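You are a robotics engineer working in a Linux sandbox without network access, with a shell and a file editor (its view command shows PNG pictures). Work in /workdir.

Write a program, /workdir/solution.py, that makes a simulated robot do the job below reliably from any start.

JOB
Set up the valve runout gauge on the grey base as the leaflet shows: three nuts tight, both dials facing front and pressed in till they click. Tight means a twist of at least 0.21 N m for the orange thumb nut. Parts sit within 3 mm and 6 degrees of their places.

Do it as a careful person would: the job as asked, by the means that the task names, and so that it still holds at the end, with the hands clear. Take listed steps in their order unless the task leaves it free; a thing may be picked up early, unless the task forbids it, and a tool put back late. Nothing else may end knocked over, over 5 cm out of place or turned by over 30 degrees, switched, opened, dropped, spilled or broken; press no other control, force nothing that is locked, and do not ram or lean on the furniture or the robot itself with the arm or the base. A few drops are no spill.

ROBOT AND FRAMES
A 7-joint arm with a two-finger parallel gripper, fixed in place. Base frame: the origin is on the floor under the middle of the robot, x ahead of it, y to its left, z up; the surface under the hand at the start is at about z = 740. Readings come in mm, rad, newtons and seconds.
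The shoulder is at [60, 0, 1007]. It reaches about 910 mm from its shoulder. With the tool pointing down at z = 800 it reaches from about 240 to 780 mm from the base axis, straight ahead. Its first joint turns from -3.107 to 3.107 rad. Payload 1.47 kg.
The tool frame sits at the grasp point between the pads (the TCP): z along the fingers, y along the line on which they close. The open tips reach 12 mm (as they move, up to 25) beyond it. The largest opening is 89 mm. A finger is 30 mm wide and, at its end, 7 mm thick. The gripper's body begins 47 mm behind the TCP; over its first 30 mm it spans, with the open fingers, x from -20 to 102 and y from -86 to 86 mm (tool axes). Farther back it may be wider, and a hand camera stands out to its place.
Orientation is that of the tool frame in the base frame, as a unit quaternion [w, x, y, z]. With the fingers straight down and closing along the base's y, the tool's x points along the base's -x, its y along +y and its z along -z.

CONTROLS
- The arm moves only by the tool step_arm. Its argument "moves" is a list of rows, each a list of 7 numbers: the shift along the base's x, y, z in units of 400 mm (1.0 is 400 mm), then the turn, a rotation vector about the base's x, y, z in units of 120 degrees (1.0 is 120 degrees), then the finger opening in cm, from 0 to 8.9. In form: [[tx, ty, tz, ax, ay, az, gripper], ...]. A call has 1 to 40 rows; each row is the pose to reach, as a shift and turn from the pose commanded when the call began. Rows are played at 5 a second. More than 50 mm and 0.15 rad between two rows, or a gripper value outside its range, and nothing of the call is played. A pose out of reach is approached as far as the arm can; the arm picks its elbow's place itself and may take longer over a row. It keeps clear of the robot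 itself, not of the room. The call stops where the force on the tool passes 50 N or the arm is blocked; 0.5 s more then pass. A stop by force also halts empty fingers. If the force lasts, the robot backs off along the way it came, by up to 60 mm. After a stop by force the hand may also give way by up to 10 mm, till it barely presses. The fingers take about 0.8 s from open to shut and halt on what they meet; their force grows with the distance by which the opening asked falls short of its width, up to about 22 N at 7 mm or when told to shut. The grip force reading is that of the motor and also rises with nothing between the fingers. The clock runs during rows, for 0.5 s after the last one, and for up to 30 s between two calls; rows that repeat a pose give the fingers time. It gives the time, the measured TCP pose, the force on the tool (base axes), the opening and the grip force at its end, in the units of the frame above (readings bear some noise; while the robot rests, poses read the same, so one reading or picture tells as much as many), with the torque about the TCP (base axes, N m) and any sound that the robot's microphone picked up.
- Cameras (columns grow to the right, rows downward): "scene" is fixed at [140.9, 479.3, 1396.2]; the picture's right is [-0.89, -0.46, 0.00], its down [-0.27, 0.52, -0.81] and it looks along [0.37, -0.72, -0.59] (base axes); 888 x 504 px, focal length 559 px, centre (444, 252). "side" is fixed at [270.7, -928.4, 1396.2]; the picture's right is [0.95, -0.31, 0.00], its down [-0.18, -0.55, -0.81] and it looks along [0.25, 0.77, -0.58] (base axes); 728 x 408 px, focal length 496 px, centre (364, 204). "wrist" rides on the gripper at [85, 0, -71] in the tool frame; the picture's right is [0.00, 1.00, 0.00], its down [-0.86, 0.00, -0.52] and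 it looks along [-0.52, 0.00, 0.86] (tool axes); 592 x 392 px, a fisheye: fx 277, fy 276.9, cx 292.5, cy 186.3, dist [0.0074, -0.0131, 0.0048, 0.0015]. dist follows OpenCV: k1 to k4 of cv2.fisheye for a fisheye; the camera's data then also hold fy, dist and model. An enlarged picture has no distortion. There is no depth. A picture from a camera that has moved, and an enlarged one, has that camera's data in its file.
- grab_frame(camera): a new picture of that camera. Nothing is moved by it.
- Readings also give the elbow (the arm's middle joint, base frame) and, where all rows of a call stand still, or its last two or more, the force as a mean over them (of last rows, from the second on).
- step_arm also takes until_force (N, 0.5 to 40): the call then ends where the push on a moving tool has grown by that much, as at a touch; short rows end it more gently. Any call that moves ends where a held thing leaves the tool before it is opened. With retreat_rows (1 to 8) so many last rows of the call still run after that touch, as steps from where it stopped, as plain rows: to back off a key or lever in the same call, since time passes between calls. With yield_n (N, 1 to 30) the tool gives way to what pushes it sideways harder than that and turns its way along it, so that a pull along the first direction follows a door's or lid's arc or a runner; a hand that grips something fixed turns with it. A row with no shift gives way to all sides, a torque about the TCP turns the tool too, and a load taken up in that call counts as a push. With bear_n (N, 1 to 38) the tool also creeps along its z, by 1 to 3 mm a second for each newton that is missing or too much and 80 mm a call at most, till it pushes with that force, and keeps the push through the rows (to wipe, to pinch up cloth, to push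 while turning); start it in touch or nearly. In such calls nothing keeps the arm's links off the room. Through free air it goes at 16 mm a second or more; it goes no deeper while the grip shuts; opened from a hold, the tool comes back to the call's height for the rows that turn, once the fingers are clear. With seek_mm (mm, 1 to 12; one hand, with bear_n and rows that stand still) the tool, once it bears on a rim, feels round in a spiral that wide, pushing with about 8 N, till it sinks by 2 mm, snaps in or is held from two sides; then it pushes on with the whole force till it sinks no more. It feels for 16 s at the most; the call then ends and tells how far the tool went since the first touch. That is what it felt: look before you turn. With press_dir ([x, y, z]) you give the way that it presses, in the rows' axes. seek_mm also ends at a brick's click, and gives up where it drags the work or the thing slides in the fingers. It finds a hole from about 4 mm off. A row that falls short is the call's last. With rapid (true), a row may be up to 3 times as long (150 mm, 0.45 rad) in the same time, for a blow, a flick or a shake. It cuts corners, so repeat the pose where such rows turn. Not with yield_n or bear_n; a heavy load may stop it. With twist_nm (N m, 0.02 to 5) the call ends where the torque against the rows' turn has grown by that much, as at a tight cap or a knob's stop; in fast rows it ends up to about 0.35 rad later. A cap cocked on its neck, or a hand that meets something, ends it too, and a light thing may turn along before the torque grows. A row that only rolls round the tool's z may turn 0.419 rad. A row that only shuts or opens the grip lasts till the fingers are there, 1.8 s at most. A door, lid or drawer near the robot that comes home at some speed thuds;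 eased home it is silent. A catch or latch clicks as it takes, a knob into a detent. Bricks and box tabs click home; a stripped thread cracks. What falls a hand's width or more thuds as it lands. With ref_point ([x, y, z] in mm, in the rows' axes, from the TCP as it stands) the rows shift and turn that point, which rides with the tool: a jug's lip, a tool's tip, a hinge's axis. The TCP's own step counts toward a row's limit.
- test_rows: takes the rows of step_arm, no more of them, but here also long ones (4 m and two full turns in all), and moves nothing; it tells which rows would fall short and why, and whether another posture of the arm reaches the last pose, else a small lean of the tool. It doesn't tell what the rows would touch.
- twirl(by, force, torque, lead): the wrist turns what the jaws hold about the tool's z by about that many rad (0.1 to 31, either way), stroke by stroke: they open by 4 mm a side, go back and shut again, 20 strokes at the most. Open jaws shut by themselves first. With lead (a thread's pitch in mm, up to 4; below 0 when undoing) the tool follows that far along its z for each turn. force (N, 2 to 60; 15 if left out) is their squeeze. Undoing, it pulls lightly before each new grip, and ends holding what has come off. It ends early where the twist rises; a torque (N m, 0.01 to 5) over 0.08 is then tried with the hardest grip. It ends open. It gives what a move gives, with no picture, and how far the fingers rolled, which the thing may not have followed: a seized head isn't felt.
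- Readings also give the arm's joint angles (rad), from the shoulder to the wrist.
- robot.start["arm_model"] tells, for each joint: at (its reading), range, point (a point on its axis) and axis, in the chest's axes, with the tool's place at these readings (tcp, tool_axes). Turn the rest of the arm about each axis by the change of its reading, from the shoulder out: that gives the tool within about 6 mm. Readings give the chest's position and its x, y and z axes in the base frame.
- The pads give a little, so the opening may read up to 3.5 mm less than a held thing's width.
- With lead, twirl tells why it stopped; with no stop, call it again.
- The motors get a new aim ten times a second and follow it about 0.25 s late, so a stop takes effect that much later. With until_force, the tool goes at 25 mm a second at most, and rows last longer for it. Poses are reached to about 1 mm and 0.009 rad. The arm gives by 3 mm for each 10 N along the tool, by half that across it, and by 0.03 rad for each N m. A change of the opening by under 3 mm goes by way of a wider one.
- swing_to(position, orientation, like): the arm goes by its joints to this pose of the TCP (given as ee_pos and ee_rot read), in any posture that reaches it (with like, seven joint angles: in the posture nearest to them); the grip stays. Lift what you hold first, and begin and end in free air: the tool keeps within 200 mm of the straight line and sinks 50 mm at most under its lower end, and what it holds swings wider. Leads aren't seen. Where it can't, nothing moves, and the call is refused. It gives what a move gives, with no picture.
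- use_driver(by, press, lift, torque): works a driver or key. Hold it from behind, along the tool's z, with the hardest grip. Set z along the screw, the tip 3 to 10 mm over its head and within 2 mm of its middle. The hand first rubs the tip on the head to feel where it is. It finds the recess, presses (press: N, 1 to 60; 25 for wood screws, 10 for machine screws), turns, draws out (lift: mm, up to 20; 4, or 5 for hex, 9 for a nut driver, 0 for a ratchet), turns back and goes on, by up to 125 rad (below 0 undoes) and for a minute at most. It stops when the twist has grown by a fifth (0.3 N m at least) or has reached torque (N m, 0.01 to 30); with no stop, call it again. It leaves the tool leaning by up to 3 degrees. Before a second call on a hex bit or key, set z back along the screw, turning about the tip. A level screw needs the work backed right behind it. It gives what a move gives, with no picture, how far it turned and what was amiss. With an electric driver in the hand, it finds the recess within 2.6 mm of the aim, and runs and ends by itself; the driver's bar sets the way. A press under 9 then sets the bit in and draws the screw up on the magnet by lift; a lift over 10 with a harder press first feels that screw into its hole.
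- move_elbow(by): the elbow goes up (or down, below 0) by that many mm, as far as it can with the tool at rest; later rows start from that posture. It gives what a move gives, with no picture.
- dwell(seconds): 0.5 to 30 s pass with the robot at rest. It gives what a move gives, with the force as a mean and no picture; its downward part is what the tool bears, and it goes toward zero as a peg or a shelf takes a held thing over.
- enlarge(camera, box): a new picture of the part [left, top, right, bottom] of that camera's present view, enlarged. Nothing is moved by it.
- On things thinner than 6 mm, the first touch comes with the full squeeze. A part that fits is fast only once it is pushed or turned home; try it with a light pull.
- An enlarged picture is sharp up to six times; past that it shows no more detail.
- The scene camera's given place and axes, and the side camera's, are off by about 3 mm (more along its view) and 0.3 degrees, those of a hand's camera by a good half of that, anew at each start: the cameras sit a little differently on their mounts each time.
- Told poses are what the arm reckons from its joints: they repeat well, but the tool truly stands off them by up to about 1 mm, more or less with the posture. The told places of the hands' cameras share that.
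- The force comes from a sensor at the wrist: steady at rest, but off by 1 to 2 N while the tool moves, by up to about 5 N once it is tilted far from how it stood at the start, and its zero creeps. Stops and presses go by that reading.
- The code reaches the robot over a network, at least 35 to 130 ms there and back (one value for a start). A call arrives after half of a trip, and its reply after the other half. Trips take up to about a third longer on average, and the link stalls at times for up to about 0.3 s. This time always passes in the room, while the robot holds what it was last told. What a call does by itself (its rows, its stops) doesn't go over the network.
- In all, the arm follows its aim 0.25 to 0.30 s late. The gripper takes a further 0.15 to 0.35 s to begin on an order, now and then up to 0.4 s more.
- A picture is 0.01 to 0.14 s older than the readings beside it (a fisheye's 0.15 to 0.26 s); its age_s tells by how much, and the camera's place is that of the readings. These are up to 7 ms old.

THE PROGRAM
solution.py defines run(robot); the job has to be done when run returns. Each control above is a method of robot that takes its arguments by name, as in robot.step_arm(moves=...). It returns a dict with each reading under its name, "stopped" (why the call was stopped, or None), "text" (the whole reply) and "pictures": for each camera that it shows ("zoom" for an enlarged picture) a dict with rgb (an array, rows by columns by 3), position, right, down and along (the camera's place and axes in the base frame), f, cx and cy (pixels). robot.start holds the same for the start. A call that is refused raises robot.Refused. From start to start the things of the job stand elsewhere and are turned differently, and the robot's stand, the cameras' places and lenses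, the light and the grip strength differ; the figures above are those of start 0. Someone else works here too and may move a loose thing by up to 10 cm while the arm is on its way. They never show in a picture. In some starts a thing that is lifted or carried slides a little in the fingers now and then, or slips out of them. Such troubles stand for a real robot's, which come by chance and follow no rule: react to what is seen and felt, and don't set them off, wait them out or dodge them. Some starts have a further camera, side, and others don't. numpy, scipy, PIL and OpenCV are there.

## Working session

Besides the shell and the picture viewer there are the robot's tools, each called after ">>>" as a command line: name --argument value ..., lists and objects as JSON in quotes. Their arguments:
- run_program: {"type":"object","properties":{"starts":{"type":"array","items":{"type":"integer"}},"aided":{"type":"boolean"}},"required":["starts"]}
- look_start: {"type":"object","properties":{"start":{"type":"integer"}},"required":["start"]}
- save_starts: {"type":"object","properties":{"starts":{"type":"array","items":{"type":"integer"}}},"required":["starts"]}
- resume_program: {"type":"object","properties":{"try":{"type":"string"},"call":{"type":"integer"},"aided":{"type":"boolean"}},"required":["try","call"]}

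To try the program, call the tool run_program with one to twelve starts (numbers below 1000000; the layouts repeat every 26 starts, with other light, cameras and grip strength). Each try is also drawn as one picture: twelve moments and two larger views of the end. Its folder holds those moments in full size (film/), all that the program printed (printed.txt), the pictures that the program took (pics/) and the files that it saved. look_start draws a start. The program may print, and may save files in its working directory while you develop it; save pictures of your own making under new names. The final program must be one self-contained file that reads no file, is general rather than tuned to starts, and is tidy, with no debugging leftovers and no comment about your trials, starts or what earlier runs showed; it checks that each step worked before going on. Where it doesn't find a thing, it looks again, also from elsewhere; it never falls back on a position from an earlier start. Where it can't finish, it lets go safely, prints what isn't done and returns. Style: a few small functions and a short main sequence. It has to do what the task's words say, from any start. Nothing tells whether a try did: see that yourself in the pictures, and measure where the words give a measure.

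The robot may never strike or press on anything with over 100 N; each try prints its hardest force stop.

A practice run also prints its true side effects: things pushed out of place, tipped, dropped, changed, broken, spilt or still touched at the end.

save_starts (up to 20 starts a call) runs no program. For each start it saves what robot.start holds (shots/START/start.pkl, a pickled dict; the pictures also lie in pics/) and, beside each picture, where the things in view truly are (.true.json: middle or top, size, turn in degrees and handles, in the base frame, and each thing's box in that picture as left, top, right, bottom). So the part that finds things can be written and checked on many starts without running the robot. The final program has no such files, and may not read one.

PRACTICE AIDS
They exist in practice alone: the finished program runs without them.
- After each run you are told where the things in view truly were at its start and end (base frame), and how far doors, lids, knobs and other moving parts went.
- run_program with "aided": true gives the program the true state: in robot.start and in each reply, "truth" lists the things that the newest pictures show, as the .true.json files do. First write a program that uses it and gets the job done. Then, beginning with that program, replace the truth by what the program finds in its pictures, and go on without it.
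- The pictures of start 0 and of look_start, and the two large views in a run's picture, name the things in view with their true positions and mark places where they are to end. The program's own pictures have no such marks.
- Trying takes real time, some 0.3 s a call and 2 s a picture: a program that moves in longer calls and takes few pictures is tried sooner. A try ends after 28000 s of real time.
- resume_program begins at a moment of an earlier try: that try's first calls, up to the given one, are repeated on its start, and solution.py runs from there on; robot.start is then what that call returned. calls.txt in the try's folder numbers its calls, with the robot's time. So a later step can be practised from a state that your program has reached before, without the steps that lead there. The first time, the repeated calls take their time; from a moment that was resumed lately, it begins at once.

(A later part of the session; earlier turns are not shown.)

```bash
cd /workdir; cat src/h_work.py src/z_main.py; cat dev/m_dev.py dev/x_drop2.py dev/brief.py
```

```text
# ---------------------------------------------------------------- taking and setting parts

PITCH = 1.25                    # of the nuts' thread
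TIGHT, ENOUGH = 0.32, 0.22      # the twist that a nut gets, and the least that will do (N m)
# How far short of its seat a part is set down, to be screwed or pushed home from there.
LEAD_IN = {"nut": (0, 0, 8), "valve": (0, 3, 0)}


def best_fit(shape, guesses, views, spread, margin, **options):
    """The fit from the first guess, unless another is better by a margin that grows with its distance."""
    first, share = fit(shape, guesses[0], views, spread, **options)
    fits = [fit(shape, guess, views, spread, **options) for guess in guesses[1:] if share < 0.93]

    def worth(pair):
        away = norm(apply(pair[0], shape.vertices) - apply(first, shape.vertices), axis=1).mean()
        return pair[1] - margin * min(away / 6 + 0.1, 1) - 0.002 * away

    return max([(first, share)] + fits, key=worth)


def side_views(hand, scene, thing):
    """A further view of the valve, which the gripping hand sees along its stem, or of a doubtful thing."""
    if thing.kind == "valve":
        across = math.degrees(math.atan2(thing.pose[1, 0], thing.pose[0, 0]))
        tools = np.array([viewpoint(thing.centre, 230, across + side, 0) for side in (0, 180)])
        tool = within_reach(tools[np.argmin(wrists(tools)[1] + 50 * abs(wrists(tools)[3]))])
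    elif scene.doubts(thing):
        tool = best_viewpoint(thing.centre, 270, (400, thing.centre[1]))
    else:
        return []
    hand.travel(tool, scene.points(), 89)
    return [hand.look(thing.centre)]


def confirm(scene, thing, views):
    """Corrects the pose of a loose thing by close views of it."""
    others = scene.others(thing)
    guesses = [shift(x, y, 0) @ thing.pose for x, y in itertools.product((0, -7, 7), repeat=2)]
    pose = best_fit(thing.shape, guesses, views, (4, 4, 0.7, 1, 1, 5), 0.04, blockers=solids(others))[0]
    sure, pose = judge(thing.kind, pose, views, others, (0.5,) * 6, (0.8,))
    if thing.kind == "dial":
        sure, pose = propped(thing.kind, sure, pose, views, others)
    log("confirm", thing.kind, sure, difference(pose, thing.pose), draw=[(thing.shape, pose)])  # DEV
    if sure < max(0.65, 0.8 - 0.05 * scene.doubts(thing)):
        scene.misses.append(thing)
        raise Mishap("it isn't where it was seen")
    thing.pose = pose


def find_in_hand(hand, view, margin=0.15):
    """Corrects the pose of the load, which may have slid or turned between the pads."""
    thing, held = hand.load[:2]
    pads = shift(0, 0, fingertip(hand.gap) - 8)
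    guesses = [hand.tool @ shift(x, 0, z) @ pads @ turn(Y, angle) @ inv(pads) @ held
               for x, z, angle in itertools.product((0, -7, 7), (0, -7, 7), (0, -14, 14))]
    twist = 0.4
    if thing.kind == "dial" and hand.gap > 30:
        twist, guesses = 3, guesses + [guesses[0] @ turn(X, angle) for angle in range(-15, 16, 5)]
    pose, share = best_fit(thing.shape, guesses, [view], (3, 0.5, 2, twist, 4, twist), margin, axes=hand.tool)
    log("held", share, difference(inv(hand.tool) @ pose, held), draw=[(thing.shape, pose)])  # DEV
    if share < 0.4:
        raise Mishap("it doesn't sit in the fingers as it should")
    thing.pose, hand.load = pose, hand.load._replace(pose=inv(hand.tool) @ pose)


def take(hand, scene, step):
    """Grips a thing as planned, unless it has moved so that a new plan is due."""
    thing, planned = step.thing, step.thing.pose
    views = side_views(hand, scene, thing)
    if not hand.travel(step.tool @ shift(0, 0, -HOVER), scene.points(), step.opening):
        raise Mishap("the hand didn't get to it")
    confirm(scene, thing, views + [hand.look(thing.centre)])
    tool = thing.pose @ inv(planned) @ step.tool
    if norm((tool - step.tool)[:3, 3]) > 4 or norm(rotvec(tool @ inv(step.tool))) > 0.1:
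        return
    above = tool @ shift(0, 0, 10 - HOVER)
    if hand.play(line(hand.tool, above) + line(above, tool, 5), rest=1, until_force=6):
        hand.grip(0)
    log("gripped", hand.gap, step.width, hand.force, difference(hand.tool, tool))  # DEV
    if hand.opening or not -4.8 < hand.gap - step.width < 2.5:
        let_go(hand, step.width)
        raise Mishap("the grip failed")
    slack = (inv(hand.tool) @ tool)[:3, 3] * (1, 0, 1)
    hand.load = Load(thing, shift(slack) @ step.held, step.width)


def let_go(hand, width):
    hand.grip(max(hand.opening, min(width + SPARE, 89)))
    hand.move(hand.tool @ shift(0, 0, -HOVER), 20, rest=4)


def comes_up(hand, height, force):
    """Lifts the load unless it resists that force; tells whether it came."""
    start = hand.tool
    hand.move(within_reach(shift(0, 0, height) @ start), min(height / 8, 5), rest=3, until_force=force)
    came = hand.tool[2, 3] - start[2, 3] > (0.7 * height if hand.reply["stopped"] else 4)
    if not came:
        hand.move(start, 2)
    return came


def line_up(hand, scene, place, margin):
    """Brings the load over the place and sees both. Returns the pose that the load is to take."""
    thing, owner, target = hand.load.thing, place.owner, place.pose
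    tool, points = target @ inv(hand.load.pose), scene.points(thing)
    if not hand.travel(within_reach(shift(0, 0, place.lift + 12) @ tool), points):
        raise Mishap("the hand didn't get to its place")
    view = hand.look(target[:3, 3] + place.lift * Z)
    if thing.kind != "valve":
        find_in_hand(hand, view, margin)
    if owner:
        seen, share = fit(owner.shape, owner.pose, [view], (1.5, 1.5, 1, 0.1, 0.1, 2), solids(scene.others(owner)))
        log("owner", share, difference(seen, owner.pose), draw=[(owner.shape, seen)])  # DEV
        if 0 < share < 0.45:
            raise Mishap("its place isn't as it was seen")
        mouth = target[:3, 3] + (place.lift - (61 if thing.kind == "dial" else 0)) * Z
        target = shift(apply(seen @ inv(owner.pose), mouth) - mouth) @ target
    tool, boxes = target @ inv(hand.load.pose), hand_boxes(hand.gap, hand.gap) + [[1], [-1]]
    if min(room(tool, boxes, points), bench_room(tool, boxes)) < 0.1 or wrists(tool)[1] > REACH + 6:
        raise Mishap("it has slid too far in the fingers")
    return target


def lower(hand, seated, lift, force):
    """Lowers the tool toward the pose seated while it makes headway; returns the height left."""
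    heights = np.r_[np.arange(lift + 2, max(lift - 6, 4), -1.5), np.arange(lift - 6, 4, -5),
                    np.arange(4, -4, -1.5)]
    free, left = hand.force, hand.tool[2, 3] - seated[2, 3]
    for _ in range(6):
        before = left
        hand.play([shift(0, 0, h) @ seated for h in heights[heights < left]], until_force=force)
        left = hand.tool[2, 3] - seated[2, 3]
        log("lowered", difference(hand.tool, seated), hand.force - free)  # DEV
        if left < 1.5 or before - left < 0.7:
            break
        seated = shift((hand.tool - seated)[:2, 3] + 0.15 * (hand.force - free)[:2], 0) @ seated
    return left


def slide_in(hand, target, lift):
    """Sets the load down at target, feeling for the way in if it stands on a rim."""
    seated, kind = target @ inv(hand.load.pose), hand.load.thing.kind
    hand.move(shift(0, 0, lift + 5) @ seated, rest=2)
    left = lower(hand, seated, lift, 7 if lift and kind not in LEAD_IN else 3)
    if left > max(2.2, lift - 6) and lift and kind != "valve":
        hand.play([], rest=2, bear_n=8, seek_mm=3, press_dir=[0, 0, -1])
        log("sought", difference(hand.tool, seated), hand.force)  # DEV
        left = lower(hand, shift((hand.tool - seated)[:2, 3], 0) @ seated, lift, 7)
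    return left if norm((hand.tool - seated)[:2, 3]) < 5.5 else math.inf


def start_thread(hand):
    """Starts the held nut on its thread by a turn under a light push, and tries it with a pull."""
    axis = shift((hand.tool @ hand.load.pose)[:3, 3])
    spun = lambda start, degrees: [axis @ turn(-Z, angle) @ inv(axis) @ start
                                   for angle in np.linspace(0, degrees, 2 + int(abs(degrees) / 7.5))[1:]]
    hand.play(spun(hand.tool, min(0, -60 - math.degrees(hand.joints[6]))))
    hand.play(spun(hand.tool, 200), bear_n=3)
    if comes_up(hand, 9, 8):
        raise Mishap("the thread didn't catch")


def tighten(hand, target):
    """Twirls the held nut down to target. If the strokes slip, a little less twist has to do."""
    axis = (hand.tool @ hand.load.pose)[:2, 3]
    hand.grip(38)
    for attempt in range(8):
        height = target[2, 3] + fingertip(28) + max(7.5, 12 - 2.3 * attempt)
        roll = math.degrees(math.atan2(hand.tool[1, 0], hand.tool[0, 0]))
        hand.move(shift(axis, height) @ turn(Z, roll) @ DOWN, rest=1)
        hand.note(hand.robot.twirl(by=31, force=15, torque=TIGHT, lead=PITCH))
        why = hand.reply["stopped"] or ""
        twist = TIGHT if "torque asked" in why else float((re.findall(r"([\d.]+) N m", why) or [0])[0])
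        if twist >= max(ENOUGH, min(TIGHT, 0.36 - 0.03 * attempt)):
            return True
    return False


def screw_on(hand, target):
    start_thread(hand)
    return tighten(hand, target)


def press_home(hand, target):
    """Presses the held dial into its collet till it clicks, and keeps a light push on it."""
    for force in (15, 28):
        if hand.sound != "snap":
            left = (hand.tool @ hand.load.pose - target)[2, 3]
            hand.move(shift(0, 0, -left - 12) @ hand.tool, 1.5, until_force=force)
            log("pressed", difference(hand.tool @ hand.load.pose, target))  # DEV
    hand.move(shift(0, 0, -1.5) @ hand.tool, 0.5)
    return hand.sound == "snap"


def push_to_anvil(hand, target):
    """Slides the held valve along the vees till its tip touches the stop."""
    hand.move(shift(0, 0, 0.7) @ hand.tool)
    for force in (3, 5):
        start = hand.tool  # DEV
        hand.move(shift(-7 * target[:3, 1]) @ hand.tool, 0.7, until_force=force)
        log("pushed", difference(hand.tool, start), hand.force)  # DEV
    return True


def inspect(hand, scene, thing, place, home):
    """Looks where the thing has come to rest, and notes it as seated if it is home in its seat."""
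    target, views = thing.pose, [hand.look(thing.centre)]
    views += side_views(hand, scene, thing) if place.final else []
    guesses = [shift(0, 0, height) @ target for height in (0, 4, 8, 12)]
    spread = (1.5, 1.5, 3, 3, 3, 4) if thing.kind != "valve" or place.final else FLAT
    thing.pose, share = best_fit(thing.shape, guesses, views, spread, 0.1, blockers=solids(scene.others(thing)))
    miss = difference(thing.pose, target)
    log("inspect", share, miss, draw=[(thing.shape, thing.pose)])  # DEV
    if share < 0.7:
        raise Mishap("it isn't where it was put")
    level = -4.5 < miss[2] < 2.5 and math.degrees(norm(miss[3:])) < (4 if thing.kind == "dial" else 6)
    if home and place.final and level and norm(miss[:2]) < 2.2 and hand.sound != "pop":
        thing.pose, thing.seated = place.pose, True


def put(hand, scene, place):
    """Sets the load in its place, screws or pushes it home if it needs that, and lets go."""
    thing, width = hand.load.thing, hand.load.width
    finish = place.final and {"nut": screw_on, "dial": press_home, "valve": push_to_anvil}.get(thing.kind)
    lead = shift(LEAD_IN.get(thing.kind, (0, 0, 0)) if place.final else (0, 0, 0))
    lift, hand.sound = place.lift - lead[2, 3], None
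    for margin in (0.15, 0.05, 0):
        target = line_up(hand, scene, place, margin)
        above = hand.tool[2, 3]
        left = slide_in(hand, target @ lead, lift)
        if left < (8 if finish is press_home or thing.kind == "valve" else 2.5 if lift else 4):
            break
        hand.move(shift(0, 0, above - hand.tool[2, 3]) @ hand.tool, 10)
    else:
        raise Mishap("it doesn't go in")
    home = finish(hand, target) if finish else True
    let_go(hand, width)
    thing.pose = target
    inspect(hand, scene, thing, place, home)


def leave_fast(hand, scene, place):
    """Lets go of a load that won't come up. In its seat, a dial has clicked and a nut is on its thread."""
    thing, width = hand.load.thing, hand.load.width
    home = place.final and thing.kind in ("nut", "dial") and norm((thing.pose - place.pose)[:3, 3]) < 12
    if home and thing.kind == "nut":
        home, thing.pose = tighten(hand, place.pose), shift(0, 0, (place.pose - thing.pose)[2, 3]) @ thing.pose
    let_go(hand, width)
    if not home:
        raise Mishap("it is stuck")
    inspect(hand, scene, thing, place, home)


def set_down(hand, scene):
    """Sets the load down on the free bench, in the grip it has."""
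    thing, held, width = hand.load
    thing.pose, opening = hand.tool @ held, min(width + SPARE, 89)
    step = plan_aside(thing, scene, Grips(inv(held)[None], *np.array([[width], [opening], [0]])))
    if step and not step.place.owner:
        pose = step.place.pose
    else:
        pose = laid(thing.kind, shift(-thing.pose[:3, 3]) @ thing.pose, 0, free_spot(thing, scene))
    tool = pose @ inv(held)
    hand.travel(shift(0, 0, 25) @ tool, scene.points(thing))
    hand.move(shift(0, 0, -8) @ tool, 2, until_force=4)
    let_go(hand, width)
    thing.pose = pose


def drag(hand, scene, thing):
    """Wipes a cornered thing into the open with the shut fingertips."""
    path = plan_drag(thing, scene)
    log("drag", thing.kind, path[0], path[-1])  # DEV
    if hand.travel(path[0] @ shift(0, 0, -35), scene.points()):
        hand.move(path[0] @ shift(0, 0, 5), 3, until_force=3)
        pressing = shift(0, 0, (hand.tool - path[0])[2, 3] - 2)
        hand.play([pressing @ tool for tool in path], until_force=20)
        hand.move(hand.tool @ shift(0, 0, -35), 5)


def advance(hand, scene):
    """Does one carry toward the first empty seat. After a mishap the bench is surveyed anew."""
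    if hand.load:
        set_down(hand, scene)
    if scene.stale:
        survey(hand, scene)
    scene.stale = True
    kind, seat = scene.open_seats()[0]
    parts = [thing for thing in scene.of_kind(kind) if not thing.seated]
    if not parts:
        raise Mishap("it isn't on the bench")
    parts = list(filter(scene.on_base, parts)) or parts
    step = next_step(parts, seat, scene)
    if not step:
        return drag(hand, scene, parts[RANDOM.integers(len(parts))])
    scene.snags.append(step.tool)
    take(hand, scene, step)
    scene.snags[-1] = step.place.pose @ inv(step.held)
    if hand.load and comes_up(hand, 48, 15):
        if step.thing.kind != "valve":
            find_in_hand(hand, hand.look(hand.tool[:3, 3]))
        put(hand, scene, step.place)
    elif hand.load:
        leave_fast(hand, scene, step.place)
    scene.snags.pop()
    scene.stale = False


def run(robot):
    hand, tries, trouble = Hand(robot), collections.Counter(), "it doesn't stay in its place"
    base = find_base(hand)
    if not base:
        print("Nothing is fitted: the grey base isn't in sight.")
        return
    scene = Scene(base)
    while (seats := scene.open_seats()) and tries[len(seats)] < 20:
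        tries[len(seats)] += 1
        try:
            advance(hand, scene)
        except (Mishap, robot.Refused) as mishap:
            trouble = str(mishap)
            log("MISHAP", trouble)  # DEV
    with contextlib.suppress(Mishap, robot.Refused):
        if hand.load:
            set_down(hand, scene)
    hand.move(within_reach(shift(0, 0, 100) @ hand.tool))
    if seats:
        print(f"Not fitted: {', '.join(kind for kind, _ in seats)} ({trouble}).")


# ---- development wrapper
import pickle, base64, time, traceback, os, resource
np.set_printoptions(precision=2, suppress=True, linewidth=200)
_S = dict(calls=0, view=None, rgb=None, file=None, t0=time.time())
def _fmt(a):
    if isinstance(a, np.ndarray) and a.shape == (4, 4):
        return '<%s %s>' % (a[:3, 3].round(1), Rotation.from_matrix(a[:3, :3]).as_rotvec(degrees=True).round(1))
    if isinstance(a, np.ndarray) and a.shape == (6,):
        return '[%s | %s]' % (' '.join('%.2f' % x for x in a[:3]), ' '.join('%.2f' % x for x in np.degrees(a[3:])))
    if isinstance(a, float): return '%.2f' % a
    return str(a)
def log(*a, view=None, draw=None):
    if _S['file'] is None: _S['file'] = open('log.txt', 'w')
    print(_S['calls'], *map(_fmt, a), file=_S['file'], flush=True)
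    if view is not None:
        _S['view'] = view; _S['pic'] = _S['calls']
        _S.setdefault('views', {})[_S['calls']] = dict(pose=view.pose, tool=view.tool, gap=_S['gap'], balance=view.balance, draw=[], truth=_S.get('truth'))
    if draw:
        names = {id(s): k for k, s in SHAPES.items()}
        _S['views'][_S['pic']]['draw'] += [(a[0], names[id(s)], T) for s, T in draw]
    if draw or view is not None: pickle.dump(_S['views'], open('views.pkl', 'wb'))
class Spy:
    def __init__(self, robot): self.robot, self.start, self.Refused = robot, robot.start, robot.Refused
    def __getattr__(self, name):
        def call(**k):
            r = getattr(self.robot, name)(**k); _S['calls'] += 1
            if 'finger_gap' in r: _S['gap'] = r['finger_gap']
            if r.get('truth') and name == 'enlarge': _S['truth'] = r['truth']
            if name not in ('enlarge', 'test_rows'):
                extra = [l for l in r['text'].split('\n') if not l.startswith(('t:', 'ee_', 'contact_force', 'torque', 'finger_gap', 'grip_force', 'joint a', 'elbow', 'chest', 'joints allow', 'mean force'))]
                extra = [l.split('; the commanded')[0].replace('the force on the tool changed by as much as was asked', 'FORCE') for l in extra]
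                log('   .', name, len(k.get('moves', [])), {a: b for a, b in k.items() if a != 'moves'} or '', 't', r['t'], r['ee_pos'], 'F', r['contact_force'], 'T', r['torque'], 'gap', r['finger_gap'], 'q', np.round(r['joint angles'], 1), ' '.join(extra))
            return r
        return call
_advance = advance
def advance(hand, scene):
    states = _S.setdefault('states', {}); index = len(states)
    states[index] = dict(call=_S['calls'], things=[(t.kind, t.pose, t.seated) for t in scene.things], clutter=scene.clutter,
        load=hand.load and (scene.things.index(hand.load.thing), hand.load.pose, hand.load.width),
        mount=hand.mount_error, balance=hand.balance, stale=scene.stale, opening=hand.opening, lens={k: v for k, v in hand.lens.items() if k != 'rgb'})
    pickle.dump(states, open('states.pkl', 'wb'))
    log('=== state', index, scene.open_seats()[0][0], 'real', round(time.time() - _S['t0']), 'MB', resource.getrusage(0).ru_maxrss // 1000)
    try: _advance(hand, scene); _S['lost'] = 0
    except Mishap as m:
        _S['lost'] = _S.get('lost', 0) + ("on the bench" in str(m) or "get at it" in str(m))
        if _S['lost'] > 1: log('MISHAP', m); raise RuntimeError('given up')
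        raise
_run = run
def run(robot):
    global find_base, SEATS, Scene
    _S['t0'] = time.time()
    if STATE:
        st = pickle.loads(base64.b64decode(STATE)); _S['calls'] = st['call']; _S['gap'] = robot.start['finger_gap']
        robot.start.setdefault('pictures', {})['wrist'] = dict(st['lens'], rgb=np.zeros((392, 592, 3)))
        def find_base(hand):
            things = [Thing(k, T) for k, T, _ in st['things']]
            for t, s in zip(things, st['things']): t.seated = s[2]
            scene = _Scene(things[0]); scene.things, scene.clutter = things, st['clutter']
            hand.mount_error, hand.balance, hand.opening, scene.stale = st['mount'], st['balance'], st['opening'], st.get('stale', False)
            if st.get('load'): hand.load = Load(things[st['load'][0]], *st['load'][1:])
            return scene
        _Scene = Scene
        Scene = lambda base: base
    SEATS = SEATS[:LIMIT]
    try: _run(Spy(robot))
    except Exception: log(traceback.format_exc()); print(traceback.format_exc()[-200:])
    log('end real', round(time.time() - _S['t0']))


# ---- dev: lets go of parts at a random moment of a carry
_line_up, _rng, _left = line_up, np.random.default_rng(), [4]
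def line_up(hand, scene, place, margin):
    if _left[0] and margin > 0.1 and _rng.random() < 0.2:
        play = hand.play
        def leaky(poses, rest=0, **k):
            poses = list(poses)
            if len(poses) < 8 or k: return play(poses, rest, **k)
            if len(poses) > 36: play(poses[:-30]); poses = poses[-30:]
            cut = int(_rng.integers(0, len(poses) - 2)); poses = (poses + poses[-1:] * 3)[:cut + 6]
            scale = np.repeat([400, math.radians(120)], 3); w = hand.load.width
            rows = [[*map(float, difference(T, hand.tool) / scale), 0 if i < cut else min(w + 14, 89) / 10] for i, T in enumerate(poses)]
            hand.load = None; del hand.play; _left[0] -= 1
            hand.note(hand.robot.step_arm(moves=rows)); hand.opening = min(w + 14, 89)
            raise Mishap('DROPPED ON PURPOSE')
        hand.play = leaky
    try: return _line_up(hand, scene, place, margin)
    finally: hand.__dict__.pop('play', None)
#!/usr/bin/env python3
# brief.py run_prefix... : only the unusual lines of a log
import sys,glob,re
import numpy as np
for a in sys.argv[1:]:
  for f in sorted(glob.glob(f'/workdir/runs/{a}*/log.txt')):
    print('##',f.split('/')[-2]); out=[]; t=0
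    for l in open(f):
        w=l.split()
        if len(w)<2: continue
        if w[1]=='.':
            t=float(w[w.index('t')+1])
            m=re.search(r'heard:[^.;]*',l)
            if m and 'snap' not in m[0]: out.append(f'{w[0]} {m[0].strip()}')
            if 'left the tool' in l or 'blocked' in l or 'its limit' in l: out.append(w[0]+' '+l[l.index('gap'):].strip()[:200])
            continue
        v=re.search(r'\[([-\d. ]+)\|([-\d. ]+)\]',l)
        if v: d,r=(np.array(x.split(),float) for x in v.groups()); s='[%s|%s]'%(' '.join('%.1f'%x for x in d),' '.join('%.0f'%x for x in r))
        k=w[1]
        if k=='===': out.append(f'\n{w[0]} #{w[3]} {w[4]} t{t:.0f}:')
        elif k=='found':
            if float(w[3])<0.8: out.append(f'{w[0]} found {w[2]} {w[3]} '+l[l.index('<'):l.index(']')+1])
        elif k=='confirm':
            if float(w[3])<0.85 or abs(d).max()>2: out.append(f'{w[0]} confirm {w[2]} {w[3]} {s}')
        elif k=='held':
            if float(w[2])<0.6 or abs(d).max()>2.2 or abs(r).max()>3: out.append(f'{w[0]} held {w[2]} {s}')
        elif k=='owner':
            if float(w[2])<0.85 or abs(d).max()>1.3: out.append(f'{w[0]} owner {w[2]} {s}')
        elif k=='inspect':
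            if float(w[2])<0.85 or abs(d).max()>1.5 or abs(r).max()>4.2: out.append(f'{w[0]} inspect {w[2]} {s}')
        elif k=='lowered':
            if abs(d[2])>1.8: out.append(f'{w[0]} low {d[2]:.1f}')
        elif k=='gripped':
            if abs(float(w[2])-float(w[3]))>1: out.append(f'{w[0]} gap {w[2]}/{w[3]}')
        elif k in('look','plan','clutter','base','leaflet'): pass
        elif k=='end': out.append(f'\n{l.strip()} t{t:.0f}')
        else: out.append(l.strip()[:160])
    txt='; '.join(out).replace('; \n','\n').replace(':;',':')
    print(re.sub(r'\n\d+ #(\d+) (\w+) t\d+:(?=\n)',r' |\1 \2',txt))
```

```bash
cd /workdir; python3 dev/brief.py 022_start83 022_start80 | sed 's/[0-9]* low -\?[0-9.]*;\? \?//g' | cut -c1-500
```

```text
## 022_start83
 |0 stop
56 #1 vee t141: 65 MISHAP DROPPED ON PURPOSE
65 #2 vee t159: 91 cand vee 0.53 <[563.4 436.6 762. ] [-45.1  81.6  45.1]>; 91 found valve 0.76 <[758.2 307.6 750.8]
131 #3 vee t304: 146 sought [-0.93 -0.43 -0.74 | 0.25 -0.22 0.00] [ 0.5 -0.2  0.8]
150 #4 valve t341: 169 inspect 0.81 [0.9 0.1 -0.0|0 0 0]
169 #5 valve t379: 181 heard: thud; 181 MISHAP DROPPED ON PURPOSE
181 #6 valve t404: 223 pushed [0.10 -4.90 0.20 | 0.08 -0.08 0.01] [0.8 2.1 0.4]; 224 pushed [0.10 -1.20 0.40 | 0.25 0.11 0.23] [0.6 1.2 0.1] |7 roller |8 nut |9 black
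290 #10 brass t783: |11 arm
323 #12 arm t848: |13 nut
367 #14 nut t1088: |15 nut |16 dial
427 #17 dial t1360: 434 held 0.92 [0.6 -0.4 -0.8|-1 -0 4]; 443 inspect 0.84 [0.7 -0.2 0.6|0 1 0]
443 #18 dial t1400: 452 MISHAP DROPPED ON PURPOSE
452 #19 dial t1420: 480 cand dial 0.60 <[839.9 456.5 752.3] [-18.6 101.7  14.8]>; 504 cand dial 0.59 <[840.  456.5 752.3] [-18.9 101.7  15. ]>; 504 MISHAP it isn't on the bench
504 #20 dial t1531: 528 cand dial 0.42 <[679.1  -2.8 861. ] [ 0.  -0.   3.5]>; 553 cand dial 0.41 <[678.6  -2.1 861. ] [ 0.  -0.   2.1]>; 553 MISHAP it isn't on the bench; 553 Traceback (most recent call last): File "solution.py", line 1711, in advance; try: _advance(hand, scene); _S['lost'] = 0; File "solution.py", line 1609, in advance; raise Mishap("it isn't on the bench"); <run_path>.Mishap: it isn't on the bench; During handling of the above exception, another exception occurred: Traceback 
553 end real 2909 t1667
## 022_start80
 |0 stop
56 #1 vee t134: 65 MISHAP DROPPED ON PURPOSE
65 #2 vee t153: 91 cand vee 0.53 <[554.5 462.3 762. ] [ 46.5  81.  -46.5]>
130 #3 vee t283: 
147 #4 valve t316: 165 pushed [0.10 -4.60 0.00 | -0.00 -0.00 -0.00] [-0.1  1.  -0.6]; 166 pushed [-0.10 -0.70 0.60 | 0.16 0.00 0.16] [-0.1  1.5 -0.3] |5 roller |6 nut |7 black |8 brass |9 arm
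276 #10 arm t1031: 285 heard: thud; 285 MISHAP DROPPED ON PURPOSE
285 #11 arm t1050: 326 inspect 0.40 [0.4 0.5 6.8|-2 2 -0]; 326 MISHAP it isn't where it was put
326 #12 arm t1154: 371 inspect 0.98 [0.5 -0.6 1.7|0 -4 0] |13 nut |14 nut
436 #15 dial t1999: 445 MISHAP DROPPED ON PURPOSE
445 #16 dial t2024: 474 cand dial 0.45 <[680.9 -80.9 847. ] [-0.  0.  2.]>; 498 cand dial 0.61 <[845.3 452.1 758.6] [-49.3  62.4 -58. ]>; 507 heard: thud; 507 MISHAP DROPPED ON PURPOSE
507 #17 dial t2188: 532 found dial 0.79 <[452.8  78.1 748.2]; 532 cand dial 0.41 <[678.9 -81.  847. ] [-0. -0. -2.]>; 556 cand dial 0.55 <[853.2 469.  763.8] [-61.2  46.2 -63.5]>; 574 MISHAP the hand didn't get to its place
574 #18 dial t2372: 608 cand dial 0.58 <[678.9 -79.2 847. ] [ 0.  -0.   1.9]>; 641 heard: thud stopped in row 7: the held thing left the tool; 641 gap 0.00 q [-0.4 -0.   0.2  2.3 -0.   0.9 -1.2] heard: thud stopped in row 7: the held thing left the tool; 641 MISHAP it slipped out of the fingers |19 dial
685 #20 dial t2666: 690 gap 38.90/42; 694 gap 0.00 q [-0.1  0.3  0.4  2.4 -0.2  0.5  2. ] stopped in row 4: the held thing left the tool; 694 MISHAP it slipped out of the fingers
694 #21 dial t2689: 726 gap 38.90/42; 732 held 0.93 [-0.7 -0.3 1.1|-2 -1 -4]
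737 #22 dial t2790: 741 confirm dial 0.82 [-0.0 -0.3 0.0|0 0 1]; 
765 end real 5206 t2839
```

```bash
cd /workdir; python3 dev/brief.py 022_start88 | sed 's/[0-9]* low -\?[0-9.]*;\? \?//g' | cut -c1-400; ls runs/022_start88* | head -20
```

```text
## 022_start88

13 #0 stop t28: 55 sought [-0.77 -0.70 9.75 | 0.56 -0.68 0.64] [ 0.3  0.4 -1.1]; 61 held 0.98 [0.4 0.0 9.4|0 -1 -0]
66 #1 vee t158: 75 heard: thud; 75 MISHAP DROPPED ON PURPOSE
75 #2 vee t177: 109 heard: thud stopped in row 10: the held thing left the tool; 109 gap 0.00 q [ 0.3  0.4  0.1  1.7 -0.1  1.1  1.1] heard: thud stopped in row 10: the held thing left the tool; 109 MISHAP it slipped out of the fingers |3 vee
150 #4 vee t324: 
168 #5 valve t366: 186 pushed [0.40 -4.30 -0.20 | 0.00 0.00 0.00] [-0.4  1.4 -0.9]; 187 pushed [-0.50 -1.00 1.10 | 0.00 0.00 0.00] [-0.3  1.7 -0.9] |6 roller |7 nut
237 #8 black t650: 
253 #9 brass t686: |10 arm
287 #11 arm t758: 
304 #12 nut t796: 307 confirm nut 0.00 [-0.2 0.4 0.0|0 -0 -0]; 307 MISHAP it isn't where it was seen |13 nut
359 #14 nut t1056: 368 heard: thud; 368 MISHAP DROPPED ON PURPOSE
368 #15 nut t1079: 411 MISHAP the thread didn't catch
411 #16 nut t1172: 460 MISHAP the thread didn't catch
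460 #17 nut t1281: 507 MISHAP the thread didn't catch
507 #18 nut t1386: 557 MISHAP the thread didn't catch
557 #19 nut t1507: 606 MISHAP the thread didn't catch
606 #20 nut t1624: 655 MISHAP the thread didn't catch
655 #21 nut t1732: 702 MISHAP the thread didn't catch
702 #22 nut t1836: 750 MISHAP the thread didn't catch
750 #23 nut t1970: 797 MISHAP the thread didn't catch
797 #24 nut t2074: 839 heard: thud stopped in row 11: the held thing left the tool; 839 gap 0.00 q [ 0.1  0.9  0.3  0.9 -0.2  1.4 -1.8] heard: thud stopped in row 11: the held thing left the tool; 839 MISHAP it slipped out of the fingers
839 #25 nut t2161: 867 cand nut 0.54 <[ 536.3 -405.5  753.4] [-17.2  86.6  18.6]>; 902 gap 0.00 q [-1.3  1.5  1.2  2.6 -0.7  0.3 -1.2] stopped in row 1: the held thing left the tool; 902 MISHAP it slipped out of the fingers |26 nut
957 #27 dial t2556: 968 held 0.77 [1.1 0.4 -0.0|-2 -0 -4]; 972 sought [-4.17 7.56 8.21 | 0.36 0.17 0.84] [-0.5  1.4 -1.5]; 987 held 0.78 [0.5 0.1 -0.4|5 -3 10]; 
994 #28 dial t2635: 1002 gap 0.00 q [-2.9 -1.3  2.   1.   1.3  1.3  1.8] stopped in row 13: the held thing left the tool; 1002 MISHAP it slipped out of the fingers
1002 #29 dial t2662: 1031 drag dial <[ 709.4 -173.4  802.7] [145.6 -84.   25.7]> <[ 694.4 -173.4  802.7] [145.6 -84.   25.7]>
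1036 #30 dial t2759: 1061 drag dial <[ 709.4 -173.3  802.6] [  88.6 -153.5   31.3]> <[ 694.4 -173.3  802.6] [  88.6 -153.5   31.3]>
1066 #31 dial t2823: 1091 drag dial <[ 696.1 -174.9  801.9] [-44.6 166.5 -29.4]> <[ 681.1 -174.9  801.9] [-44.6 166.5 -29.4]> |32 dial
1126 #33 dial t2978: 1126 drag dial <[ 687.6 -175.   801.8] [  88.6 -153.5   31.3]> <[ 672.6 -175.   801.8] [  88.6 -153.5   31.3]>
1131 #34 dial t2992: 1158 drag dial <[ 675.6 -176.1  802. ] [-44.6 166.5 -29.4]> <[ 660.6 -176.1  802. ] [-44.6 166.5 -29.4]>
1163 #35 dial t3086: 1191 confirm dial 0.83 [-0.4 -0.8 0.1|-0 0 -0]; 1192 gap 26.40/17; 1194 MISHAP the grip failed
1194 #36 dial t3172: 1223 gap 27.20/17; 1225 MISHAP the grip failed
1225 #37 dial t3232: 1253 confirm dial 0.80 [-0.1 -0.6 0.1|0 0 -1]; 1254 gap 26.80/17; 1256 MISHAP the grip failed
1256 #38 dial t3295: 1287 gap 26.80/17; 1289 MISHAP the grip failed
1289 #39 dial t3357: 1317 confirm dial 0.80 [0.3 -1.1 -0.0|-0 0 -1]; 1317 MISHAP it isn't where it was seen
1317 #40 dial t3419: 1349 gap 27.20/17; 1351 MISHAP the grip failed
1351 #41 dial t3510: 1385 gap 26.40/17; 1387 MISHAP the grip failed
1387 #42 dial t3608: 1419 gap 27.20/17; 1421 MISHAP the grip failed
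1421 #43 dial t3700: 1455 gap 27.20/17; 1457 MISHAP the grip failed
1457 #44 dial t3798: 1489 gap 26.80/17; 1491 MISHAP the grip failed
1491 #45 dial t3890: 1525 gap 27.20/17; 1527 MISHAP the grip failed
1527 #46 dial t3989: 1559 gap 27.20/17; 1561 MISHAP the grip failed
1561 #47 dial t4080: 1593 gap 26.80/17; 1595 MISHAP the grip failed
1596 end real 6035 t4178
calls.txt
film
film.png
log.txt
pics
printed.txt
solution.py
states.pkl
views.pkl
```

```bash
cd /workdir; awk '$1>=368 && $1<=462' runs/022_start88/log.txt | grep -v ' look$' | grep -v found | cut -c1-260 | tail -60; cat dev/crops.py dev/shown.py | head -70
```

```text
407    . step_arm 3  t 1158.10 [728.2, 151.4, 885.6] F [-0.5, 0.4, -0.2] T [-0.08, -0.08, 0.0] gap 27.90 q [-0.   0.9  0.5  0.9 -0.4  1.3  0.4] 
408    . step_arm 8 {'until_force': 3} t 1160.20 [728.0, 151.3, 877.8] F [-1.2, 0.5, 0.4] T [-0.1, -0.09, 0.0] gap 27.90 q [-0.   0.9  0.5  1.  -0.4  1.3  0.4] stopped in row 8: FORCE
408 lowered [-0.29 0.17 1.30 | -0.29 0.09 0.23] [-0.7  0.1  0.6]
409    . step_arm 11  t 1163.10 [725.8, 152.3, 878.4] F [-0.7, 0.7, -0.2] T [-0.13, -0.13, -0.01] gap 27.90 q [-0.1  1.   0.7  1.  -0.6  1.3 -1. ] 
410    . step_arm 27 {'bear_n': 3} t 1169.20 [726.3, 150.0, 867.2] F [-1.3, 1.8, 2.6] T [-0.03, -0.09, 0.0] gap 27.90 q [ 0.2  0.9  0.   1.1 -0.   1.2  2.3] 
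411    . step_arm 11 {'until_force': 8} t 1172.00 [725.6, 150.0, 873.5] F [-0.6, 3.0, -1.0] T [0.0, -0.09, 0.0] gap 27.90 q [ 0.2  0.9  0.   1.  -0.   1.2  2.3] 
411 MISHAP the thread didn't catch
411 === state 16 nut real 1930 MB 327
411 plan nut 4.22 steps 1 tested 2 w 28.00 38.00 polar [  -0.   -0. -139.] [ 0.  0. 97.] grip [ 1. -1. 33.]
412    . step_arm 1  t 1173.20 [725.8, 148.4, 899.8] F [-0.7, 0.5, 0.3] T [-0.09, -0.11, 0.0] gap 27.90 q [ 0.2  0.9  0.   1.  -0.   1.3  2.3] 
413    . step_arm 20  t 1177.80 [421.5, 271.1, 898.3] F [-0.8, 0.2, -0.5] T [-0.05, -0.12, -0.01] gap 27.90 q [ 0.2  0.   0.5  2.2 -0.   0.9  0.1] 
414    . step_arm 6 {'until_force': 12} t 1183.10 [420.6, 271.8, 797.5] F [-0.7, 0.9, -0.2] T [-0.14, -0.11, 0.0] gap 27.90 q [ 0.1  0.3  0.5  2.3 -0.2  0.6  0.3] 
415    . step_arm 17 {'until_force': 4} t 1187.10 [422.1, 271.3, 770.7] F [-0.7, 0.6, 0.4] T [-0.13, -0.14, 0.0] gap 27.90 q [ 0.2  0.3  0.5  2.3 -0.3  0.6  0.3] stopped in row 17: FORCE
416    . step_arm 3  t 1189.00 [422.0, 271.1, 770.8] F [-0.6, 0.5, 0.2] T [-0.08, -0.09, -0.01] gap 38.00 q [ 0.2  0.3  0.5  2.3 -0.3  0.6  0.3] 
417    . step_arm 7  t 1191.10 [422.5, 271.2, 830.2] F [-0.8, 0.6, -0.1] T [-0.1, -0.14, 0.0] gap 38.00 q [ 0.1  0.2  0.5  2.3 -0.1  0.7  0.2] 
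418    . step_arm 5  t 1192.90 [422.0, 271.3, 1005.7] F [-0.7, 0.4, -0.1] T [-0.07, -0.11, 0.0] gap 38.00 q [ 0.1 -0.1  0.5  2.   0.   1.2  0.1] 
419    . step_arm 21  t 1197.80 [491.0, -199.4, 1005.7] F [-2.3, 1.5, 0.3] T [-0.18, -0.31, 0.2] gap 88.70 q [-0.3  0.1  0.1  1.9 -0.5  1.4  2.1] 
420    . step_arm 4 {'until_force': 12} t 1199.30 [491.0, -199.2, 1005.5] F [-2.3, 1.4, 0.4] T [-0.17, -0.31, 0.2] gap 88.70 q [-0.3  0.1  0.1  1.9 -0.5  1.4  2.1] 
422    . step_arm 10  t 1202.20 [694.8, -199.6, 1005.1] F [-1.5, 0.6, -0.5] T [-0.13, -0.22, 0.05] gap 88.70 q [-0.4  0.4  0.2  1.6 -0.6  0.9  1.2] 
423    . step_arm 4 {'until_force': 12} t 1203.60 [694.8, -199.4, 1005.2] F [-1.6, 0.6, -0.3] T [-0.13, -0.22, 0.06] gap 88.70 q [-0.4  0.4  0.2  1.6 -0.6  0.9  1.2] 
425    . step_arm 6  t 1205.70 [701.8, -11.6, 1005.4] F [-1.0, 0.2, -0.7] T [-0.09, -0.2, 0.0] gap 88.70 q [-0.3  0.3  0.3  1.8 -0.6  0.7  0.9] 
426    . step_arm 4 {'until_force': 12} t 1207.20 [701.9, -12.1, 1005.3] F [-1.1, 0.4, -1.1] T [-0.11, -0.22, -0.01] gap 88.70 q [-0.3  0.3  0.3  1.8 -0.6  0.7  0.9] 
428    . step_arm 13  t 1210.60 [490.1, 0.9, 1006.0] F [-2.3, 1.4, 0.6] T [-0.16, -0.31, 0.19] gap 88.70 q [-0.   0.1  0.3  1.8 -0.4  1.6  2.4] 
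429    . step_arm 4 {'until_force': 12} t 1212.10 [490.2, 0.9, 1005.8] F [-2.3, 1.6, 0.3] T [-0.19, -0.3, 0.2] gap 88.70 q [-0.   0.1  0.3  1.8 -0.4  1.6  2.4] 
431    . step_arm 37  t 1220.40 [503.6, 151.5, 1005.3] F [-1.4, 0.8, 0.8] T [-0.12, -0.25, 0.02] gap 88.70 q [-0.5  0.4  0.8  1.6  0.1  1.7 -2.3] 
432    . step_arm 4 {'until_force': 12} t 1221.90 [503.5, 151.5, 1005.3] F [-1.3, 0.9, 0.7] T [-0.13, -0.23, 0.03] gap 88.70 q [-0.5  0.4  0.8  1.6  0.1  1.7 -2.3] 
434    . step_arm 1  t 1222.90 [503.5, 151.5, 1005.3] F [-1.3, 0.7, 0.9] T [-0.11, -0.24, 0.02] gap 88.70 q [-0.5  0.4  0.8  1.6  0.1  1.7 -2.3] 
435    . swing_to 0 {'position': [503.5, 151.5, 1005.3], 'orientation': [-0.258, 0.249, 0.931, 0.07], 'like': [0.3291728202552655, 0.3, 0, 1.6, 0, 1.2, -2.3855962282914294]} t 1224.40 [503.6, 151.5, 1005.2] F [-1.3, 0.8, 0.7] T [-0.12, -0.22, 0.03] gap 88.70 q
436    . step_arm 17  t 1228.50 [701.9, 152.3, 1005.0] F [-0.5, -0.4, -1.0] T [0.06, -0.14, 0.0] gap 88.70 q [ 0.1  0.3  0.1  1.8  0.3  0.6 -0.5] 
437    . step_arm 4 {'until_force': 12} t 1230.00 [701.9, 152.3, 1005.4] F [-0.2, -0.7, -1.1] T [0.12, -0.11, 0.04] gap 88.70 q [ 0.1  0.3  0.1  1.8  0.3  0.6 -0.5] 
439    . step_arm 6  t 1232.20 [694.2, 338.7, 1005.4] F [-0.2, -0.6, -0.6] T [0.1, -0.05, 0.02] gap 88.70 q [ 0.2  0.6  0.3  1.4  0.2  0.8 -0.8] 
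440    . step_arm 4 {'until_force': 12} t 1233.70 [694.3, 338.5, 1005.5] F [-0.3, -0.5, -0.6] T [0.09, -0.07, 0.01] gap 88.70 q [ 0.2  0.6  0.3  1.4  0.2  0.8 -0.8] 
442    . step_arm 10  t 1236.50 [490.8, 339.4, 1005.5] F [-0.8, 0.6, 0.2] T [-0.09, -0.12, -0.01] gap 88.70 q [-0.   0.3  0.6  1.7  0.4  1.2 -1.7] 
443    . step_arm 4 {'until_force': 12} t 1238.00 [490.9, 339.4, 1005.5] F [-0.7, 0.4, 0.2] T [-0.06, -0.1, -0.01] gap 88.70 q [-0.   0.3  0.6  1.7  0.4  1.2 -1.7] 
444 clutter 1299
444 plan nut 7.48 steps 1 tested 20 w 28 38.00 polar [  0.   0. 127.] [ 0. -0. 43.] grip [-0.  0. 31.]
445    . step_arm 31  t 1245.90 [422.0, 270.3, 900.3] F [-0.5, 0.5, 0.0] T [-0.08, -0.08, 0.0] gap 37.60 q [ 0.2  0.   0.5  2.2 -0.   0.9  2.2] 
446    . step_arm 5 {'until_force': 12} t 1250.00 [422.4, 270.8, 831.2] F [-0.6, 0.4, 0.0] T [-0.07, -0.11, 0.0] gap 37.60 q [ 0.2  0.2  0.5  2.3 -0.1  0.7  2.3] 
447 confirm nut 1.00 [-0.68 0.00 -0.17 | 0.17 -0.01 0.00]
448    . step_arm 12 {'until_force': 6} t 1253.40 [422.2, 269.7, 770.4] F [-0.8, 0.6, 0.1] T [-0.1, -0.14, 0.01] gap 37.60 q [ 0.2  0.3  0.4  2.3 -0.2  0.6  2.4] 
449    . step_arm 3  t 1255.20 [422.1, 270.5, 770.6] F [-0.5, 0.5, 0.6] T [-0.05, -0.11, 0.0] gap 27.20 q [ 0.2  0.3  0.4  2.3 -0.2  0.6  2.4] 
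449 gripped 27.20 28 [-0.5  0.5  0.6] [0.38 0.13 -0.02 | -0.41 0.08 0.10]
450    . step_arm 13 {'until_force': 15} t 1258.50 [422.4, 269.8, 818.6] F [-0.6, 0.5, -0.1] T [-0.09, -0.1, 0.01] gap 27.20 q [ 0.2  0.2  0.4  2.3 -0.1  0.7  2.3] 
451 held 0.93 [-1.14 -0.22 1.46 | -0.03 0.21 0.00]
452    . step_arm 3  t 1260.10 [420.8, 269.4, 916.4] F [-0.7, 0.3, -0.3] T [-0.06, -0.1, -0.01] gap 27.20 q [ 0.2 -0.   0.4  2.2 -0.   1.   2.2] 
453    . step_arm 11  t 1263.20 [728.0, 150.3, 892.0] F [-0.7, 0.6, -0.9] T [-0.11, -0.11, 0.0] gap 27.20 q [ 0.   0.9  0.4  1.  -0.3  1.3  0.9] 
454    . step_arm 4 {'until_force': 12} t 1264.70 [728.4, 151.0, 892.7] F [-0.7, 0.4, -0.3] T [-0.08, -0.12, 0.0] gap 27.20 q [ 0.   0.9  0.4  1.  -0.3  1.3  0.9] 
455 held 0.95 [-0.56 0.42 0.51 | 0.03 0.15 -0.00]
455 owner 0.96 [-0.27 -0.13 -0.23 | 0.00 0.02 0.01]
456    . step_arm 3  t 1266.10 [728.3, 149.2, 886.0] F [-0.7, 0.7, -0.3] T [-0.11, -0.12, 0.0] gap 27.20 q [ 0.   0.9  0.4  1.  -0.3  1.3  0.9] 
457    . step_arm 8 {'until_force': 3} t 1268.30 [727.3, 151.0, 877.4] F [-1.4, 0.1, 0.3] T [-0.02, -0.08, 0.0] gap 27.20 q [ 0.   0.9  0.4  1.  -0.3  1.3  0.9] stopped in row 8: FORCE
457 lowered [-0.62 1.03 0.90 | -0.12 -0.09 0.34] [-0.7 -0.6  0.6]
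458    . step_arm 15  t 1272.00 [725.8, 153.4, 878.0] F [-0.4, 0.2, 0.0] T [-0.05, -0.08, 0.0] gap 27.20 q [-0.1  1.   0.6  1.  -0.5  1.3 -1. ] 
459    . step_arm 27 {'bear_n': 3} t 1278.20 [725.6, 150.1, 867.1] F [-0.4, 2.3, 2.1] T [0.01, -0.17, 0.01] gap 27.20 q [ 0.2  0.9 -0.   1.   0.   1.2  2.3] 
460    . step_arm 11 {'until_force': 8} t 1281.00 [725.2, 150.3, 871.8] F [2.9, 3.3, -1.9] T [0.02, -0.19, 0.0] gap 27.20 q [ 0.2  0.9 -0.   1.   0.   1.2  2.3] 
460 MISHAP the thread didn't catch
460 === state 17 nut real 2092 MB 327
460 plan nut 4.22 steps 1 tested 2 w 28.00 38.00 polar [  -0.   -0. -137.] [  -0.   -0. -143.] grip [-2. -0. 33.]
461    . step_arm 1  t 1282.10 [725.8, 149.0, 899.8] F [-0.5, 0.3, 0.3] T [-0.07, -0.09, 0.0] gap 27.20 q [ 0.2  0.9 -0.   1.   0.   1.3  2.3] 
462    . step_arm 10  t 1284.80 [419.7, 268.4, 896.6] F [-0.7, 0.3, -0.3] T [-0.06, -0.12, 0.0] gap 27.20 q [0.5 0.  0.2 2.2 0.  0.9 2.2] 
# crops.py RUN:first:last:x,y,z[:n] ... : raw crops of the best views of a point
from shown import *
ims=[]; H=int(os.environ.get('H',90)); S=int(os.environ.get('S',370))
for a in sys.argv[1:]:
    name,c0,c1,p,*n=a.split(':'); r=Run(name); P=np.array(p.split(','),float); vs={r.view(c):c for c in sorted(r.V) if int(c0)<=c<=int(c1)}
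    for v in best_views(vs,P,int(n[0]) if n else 2):
        px=v.project(P)[0].astype(int)+300; im=np.pad(v.rgb,((300,300),(300,300),(0,0)))[px[1]-H:px[1]+H,px[0]-H:px[0]+H,::-1]
        im=cv2.resize(im,(S,S),interpolation=cv2.INTER_CUBIC); cv2.putText(im,str(vs[v]),(5,20),0,0.7,(255,255,255),2); ims.append(im)
grid(ims,min(len(ims),1500//S),'/tmp/a.png')
# shown.py run_prefix call... : overlays of the logged fits (env S=size, RAW=1, Z=zoom)
from data import *
class Run:
    def __init__(s,name):
        s.f=glob.glob(f'/workdir/runs/{name}*')[0]; s.V=pickle.load(open(s.f+'/views.pkl','rb'))
        s.pics={int(p.split('/')[-1][:-9]):p for p in glob.glob(s.f+'/pics/*zoom.png')}
        ps=[s.pics[k] for k in sorted(s.pics)]; at=lambda p: np.array(json.load(open(p[:-3]+'json'))['position'])
        while norm(at(ps[0])-s.V[min(s.V)]['pose'][:3,3])>8: ps.pop(0)
        s.pics=dict(zip(sorted(s.V),ps))
    def view(s,c):
        V=s.V[c]; v=mkview(s.pics[c],V['gap'],balance=V['balance'],tool=V['tool']); v.pose=V['pose']; return v
if __name__=='__main__':
    size=int(os.environ.get('S',500)); ims=[]; zoom=float(os.environ.get('Z',1))
    for a in sys.argv[1:]:
        if '_' in a or a.startswith('0'): r=Run(a); continue
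        c=int(a); v=r.view(c); items=[(SHAPES[k],T) for _,k,T in r.V[c]['draw']]
        if zoom>1: im=overlay(v,items[:1],crop=(592,592),scale=zoom)
        else: im=overlay(v,items) if items and not os.environ.get('RAW') else v.rgb[:,:,::-1].copy()
        cv2.putText(im,str(c),(5,20),0,0.7,(255,255,255),2); ims.append(cv2.resize(im,(size,size),interpolation=cv2.INTER_AREA))
    grid(ims,min(len(ims),1500//size),'/tmp/a.png')
```

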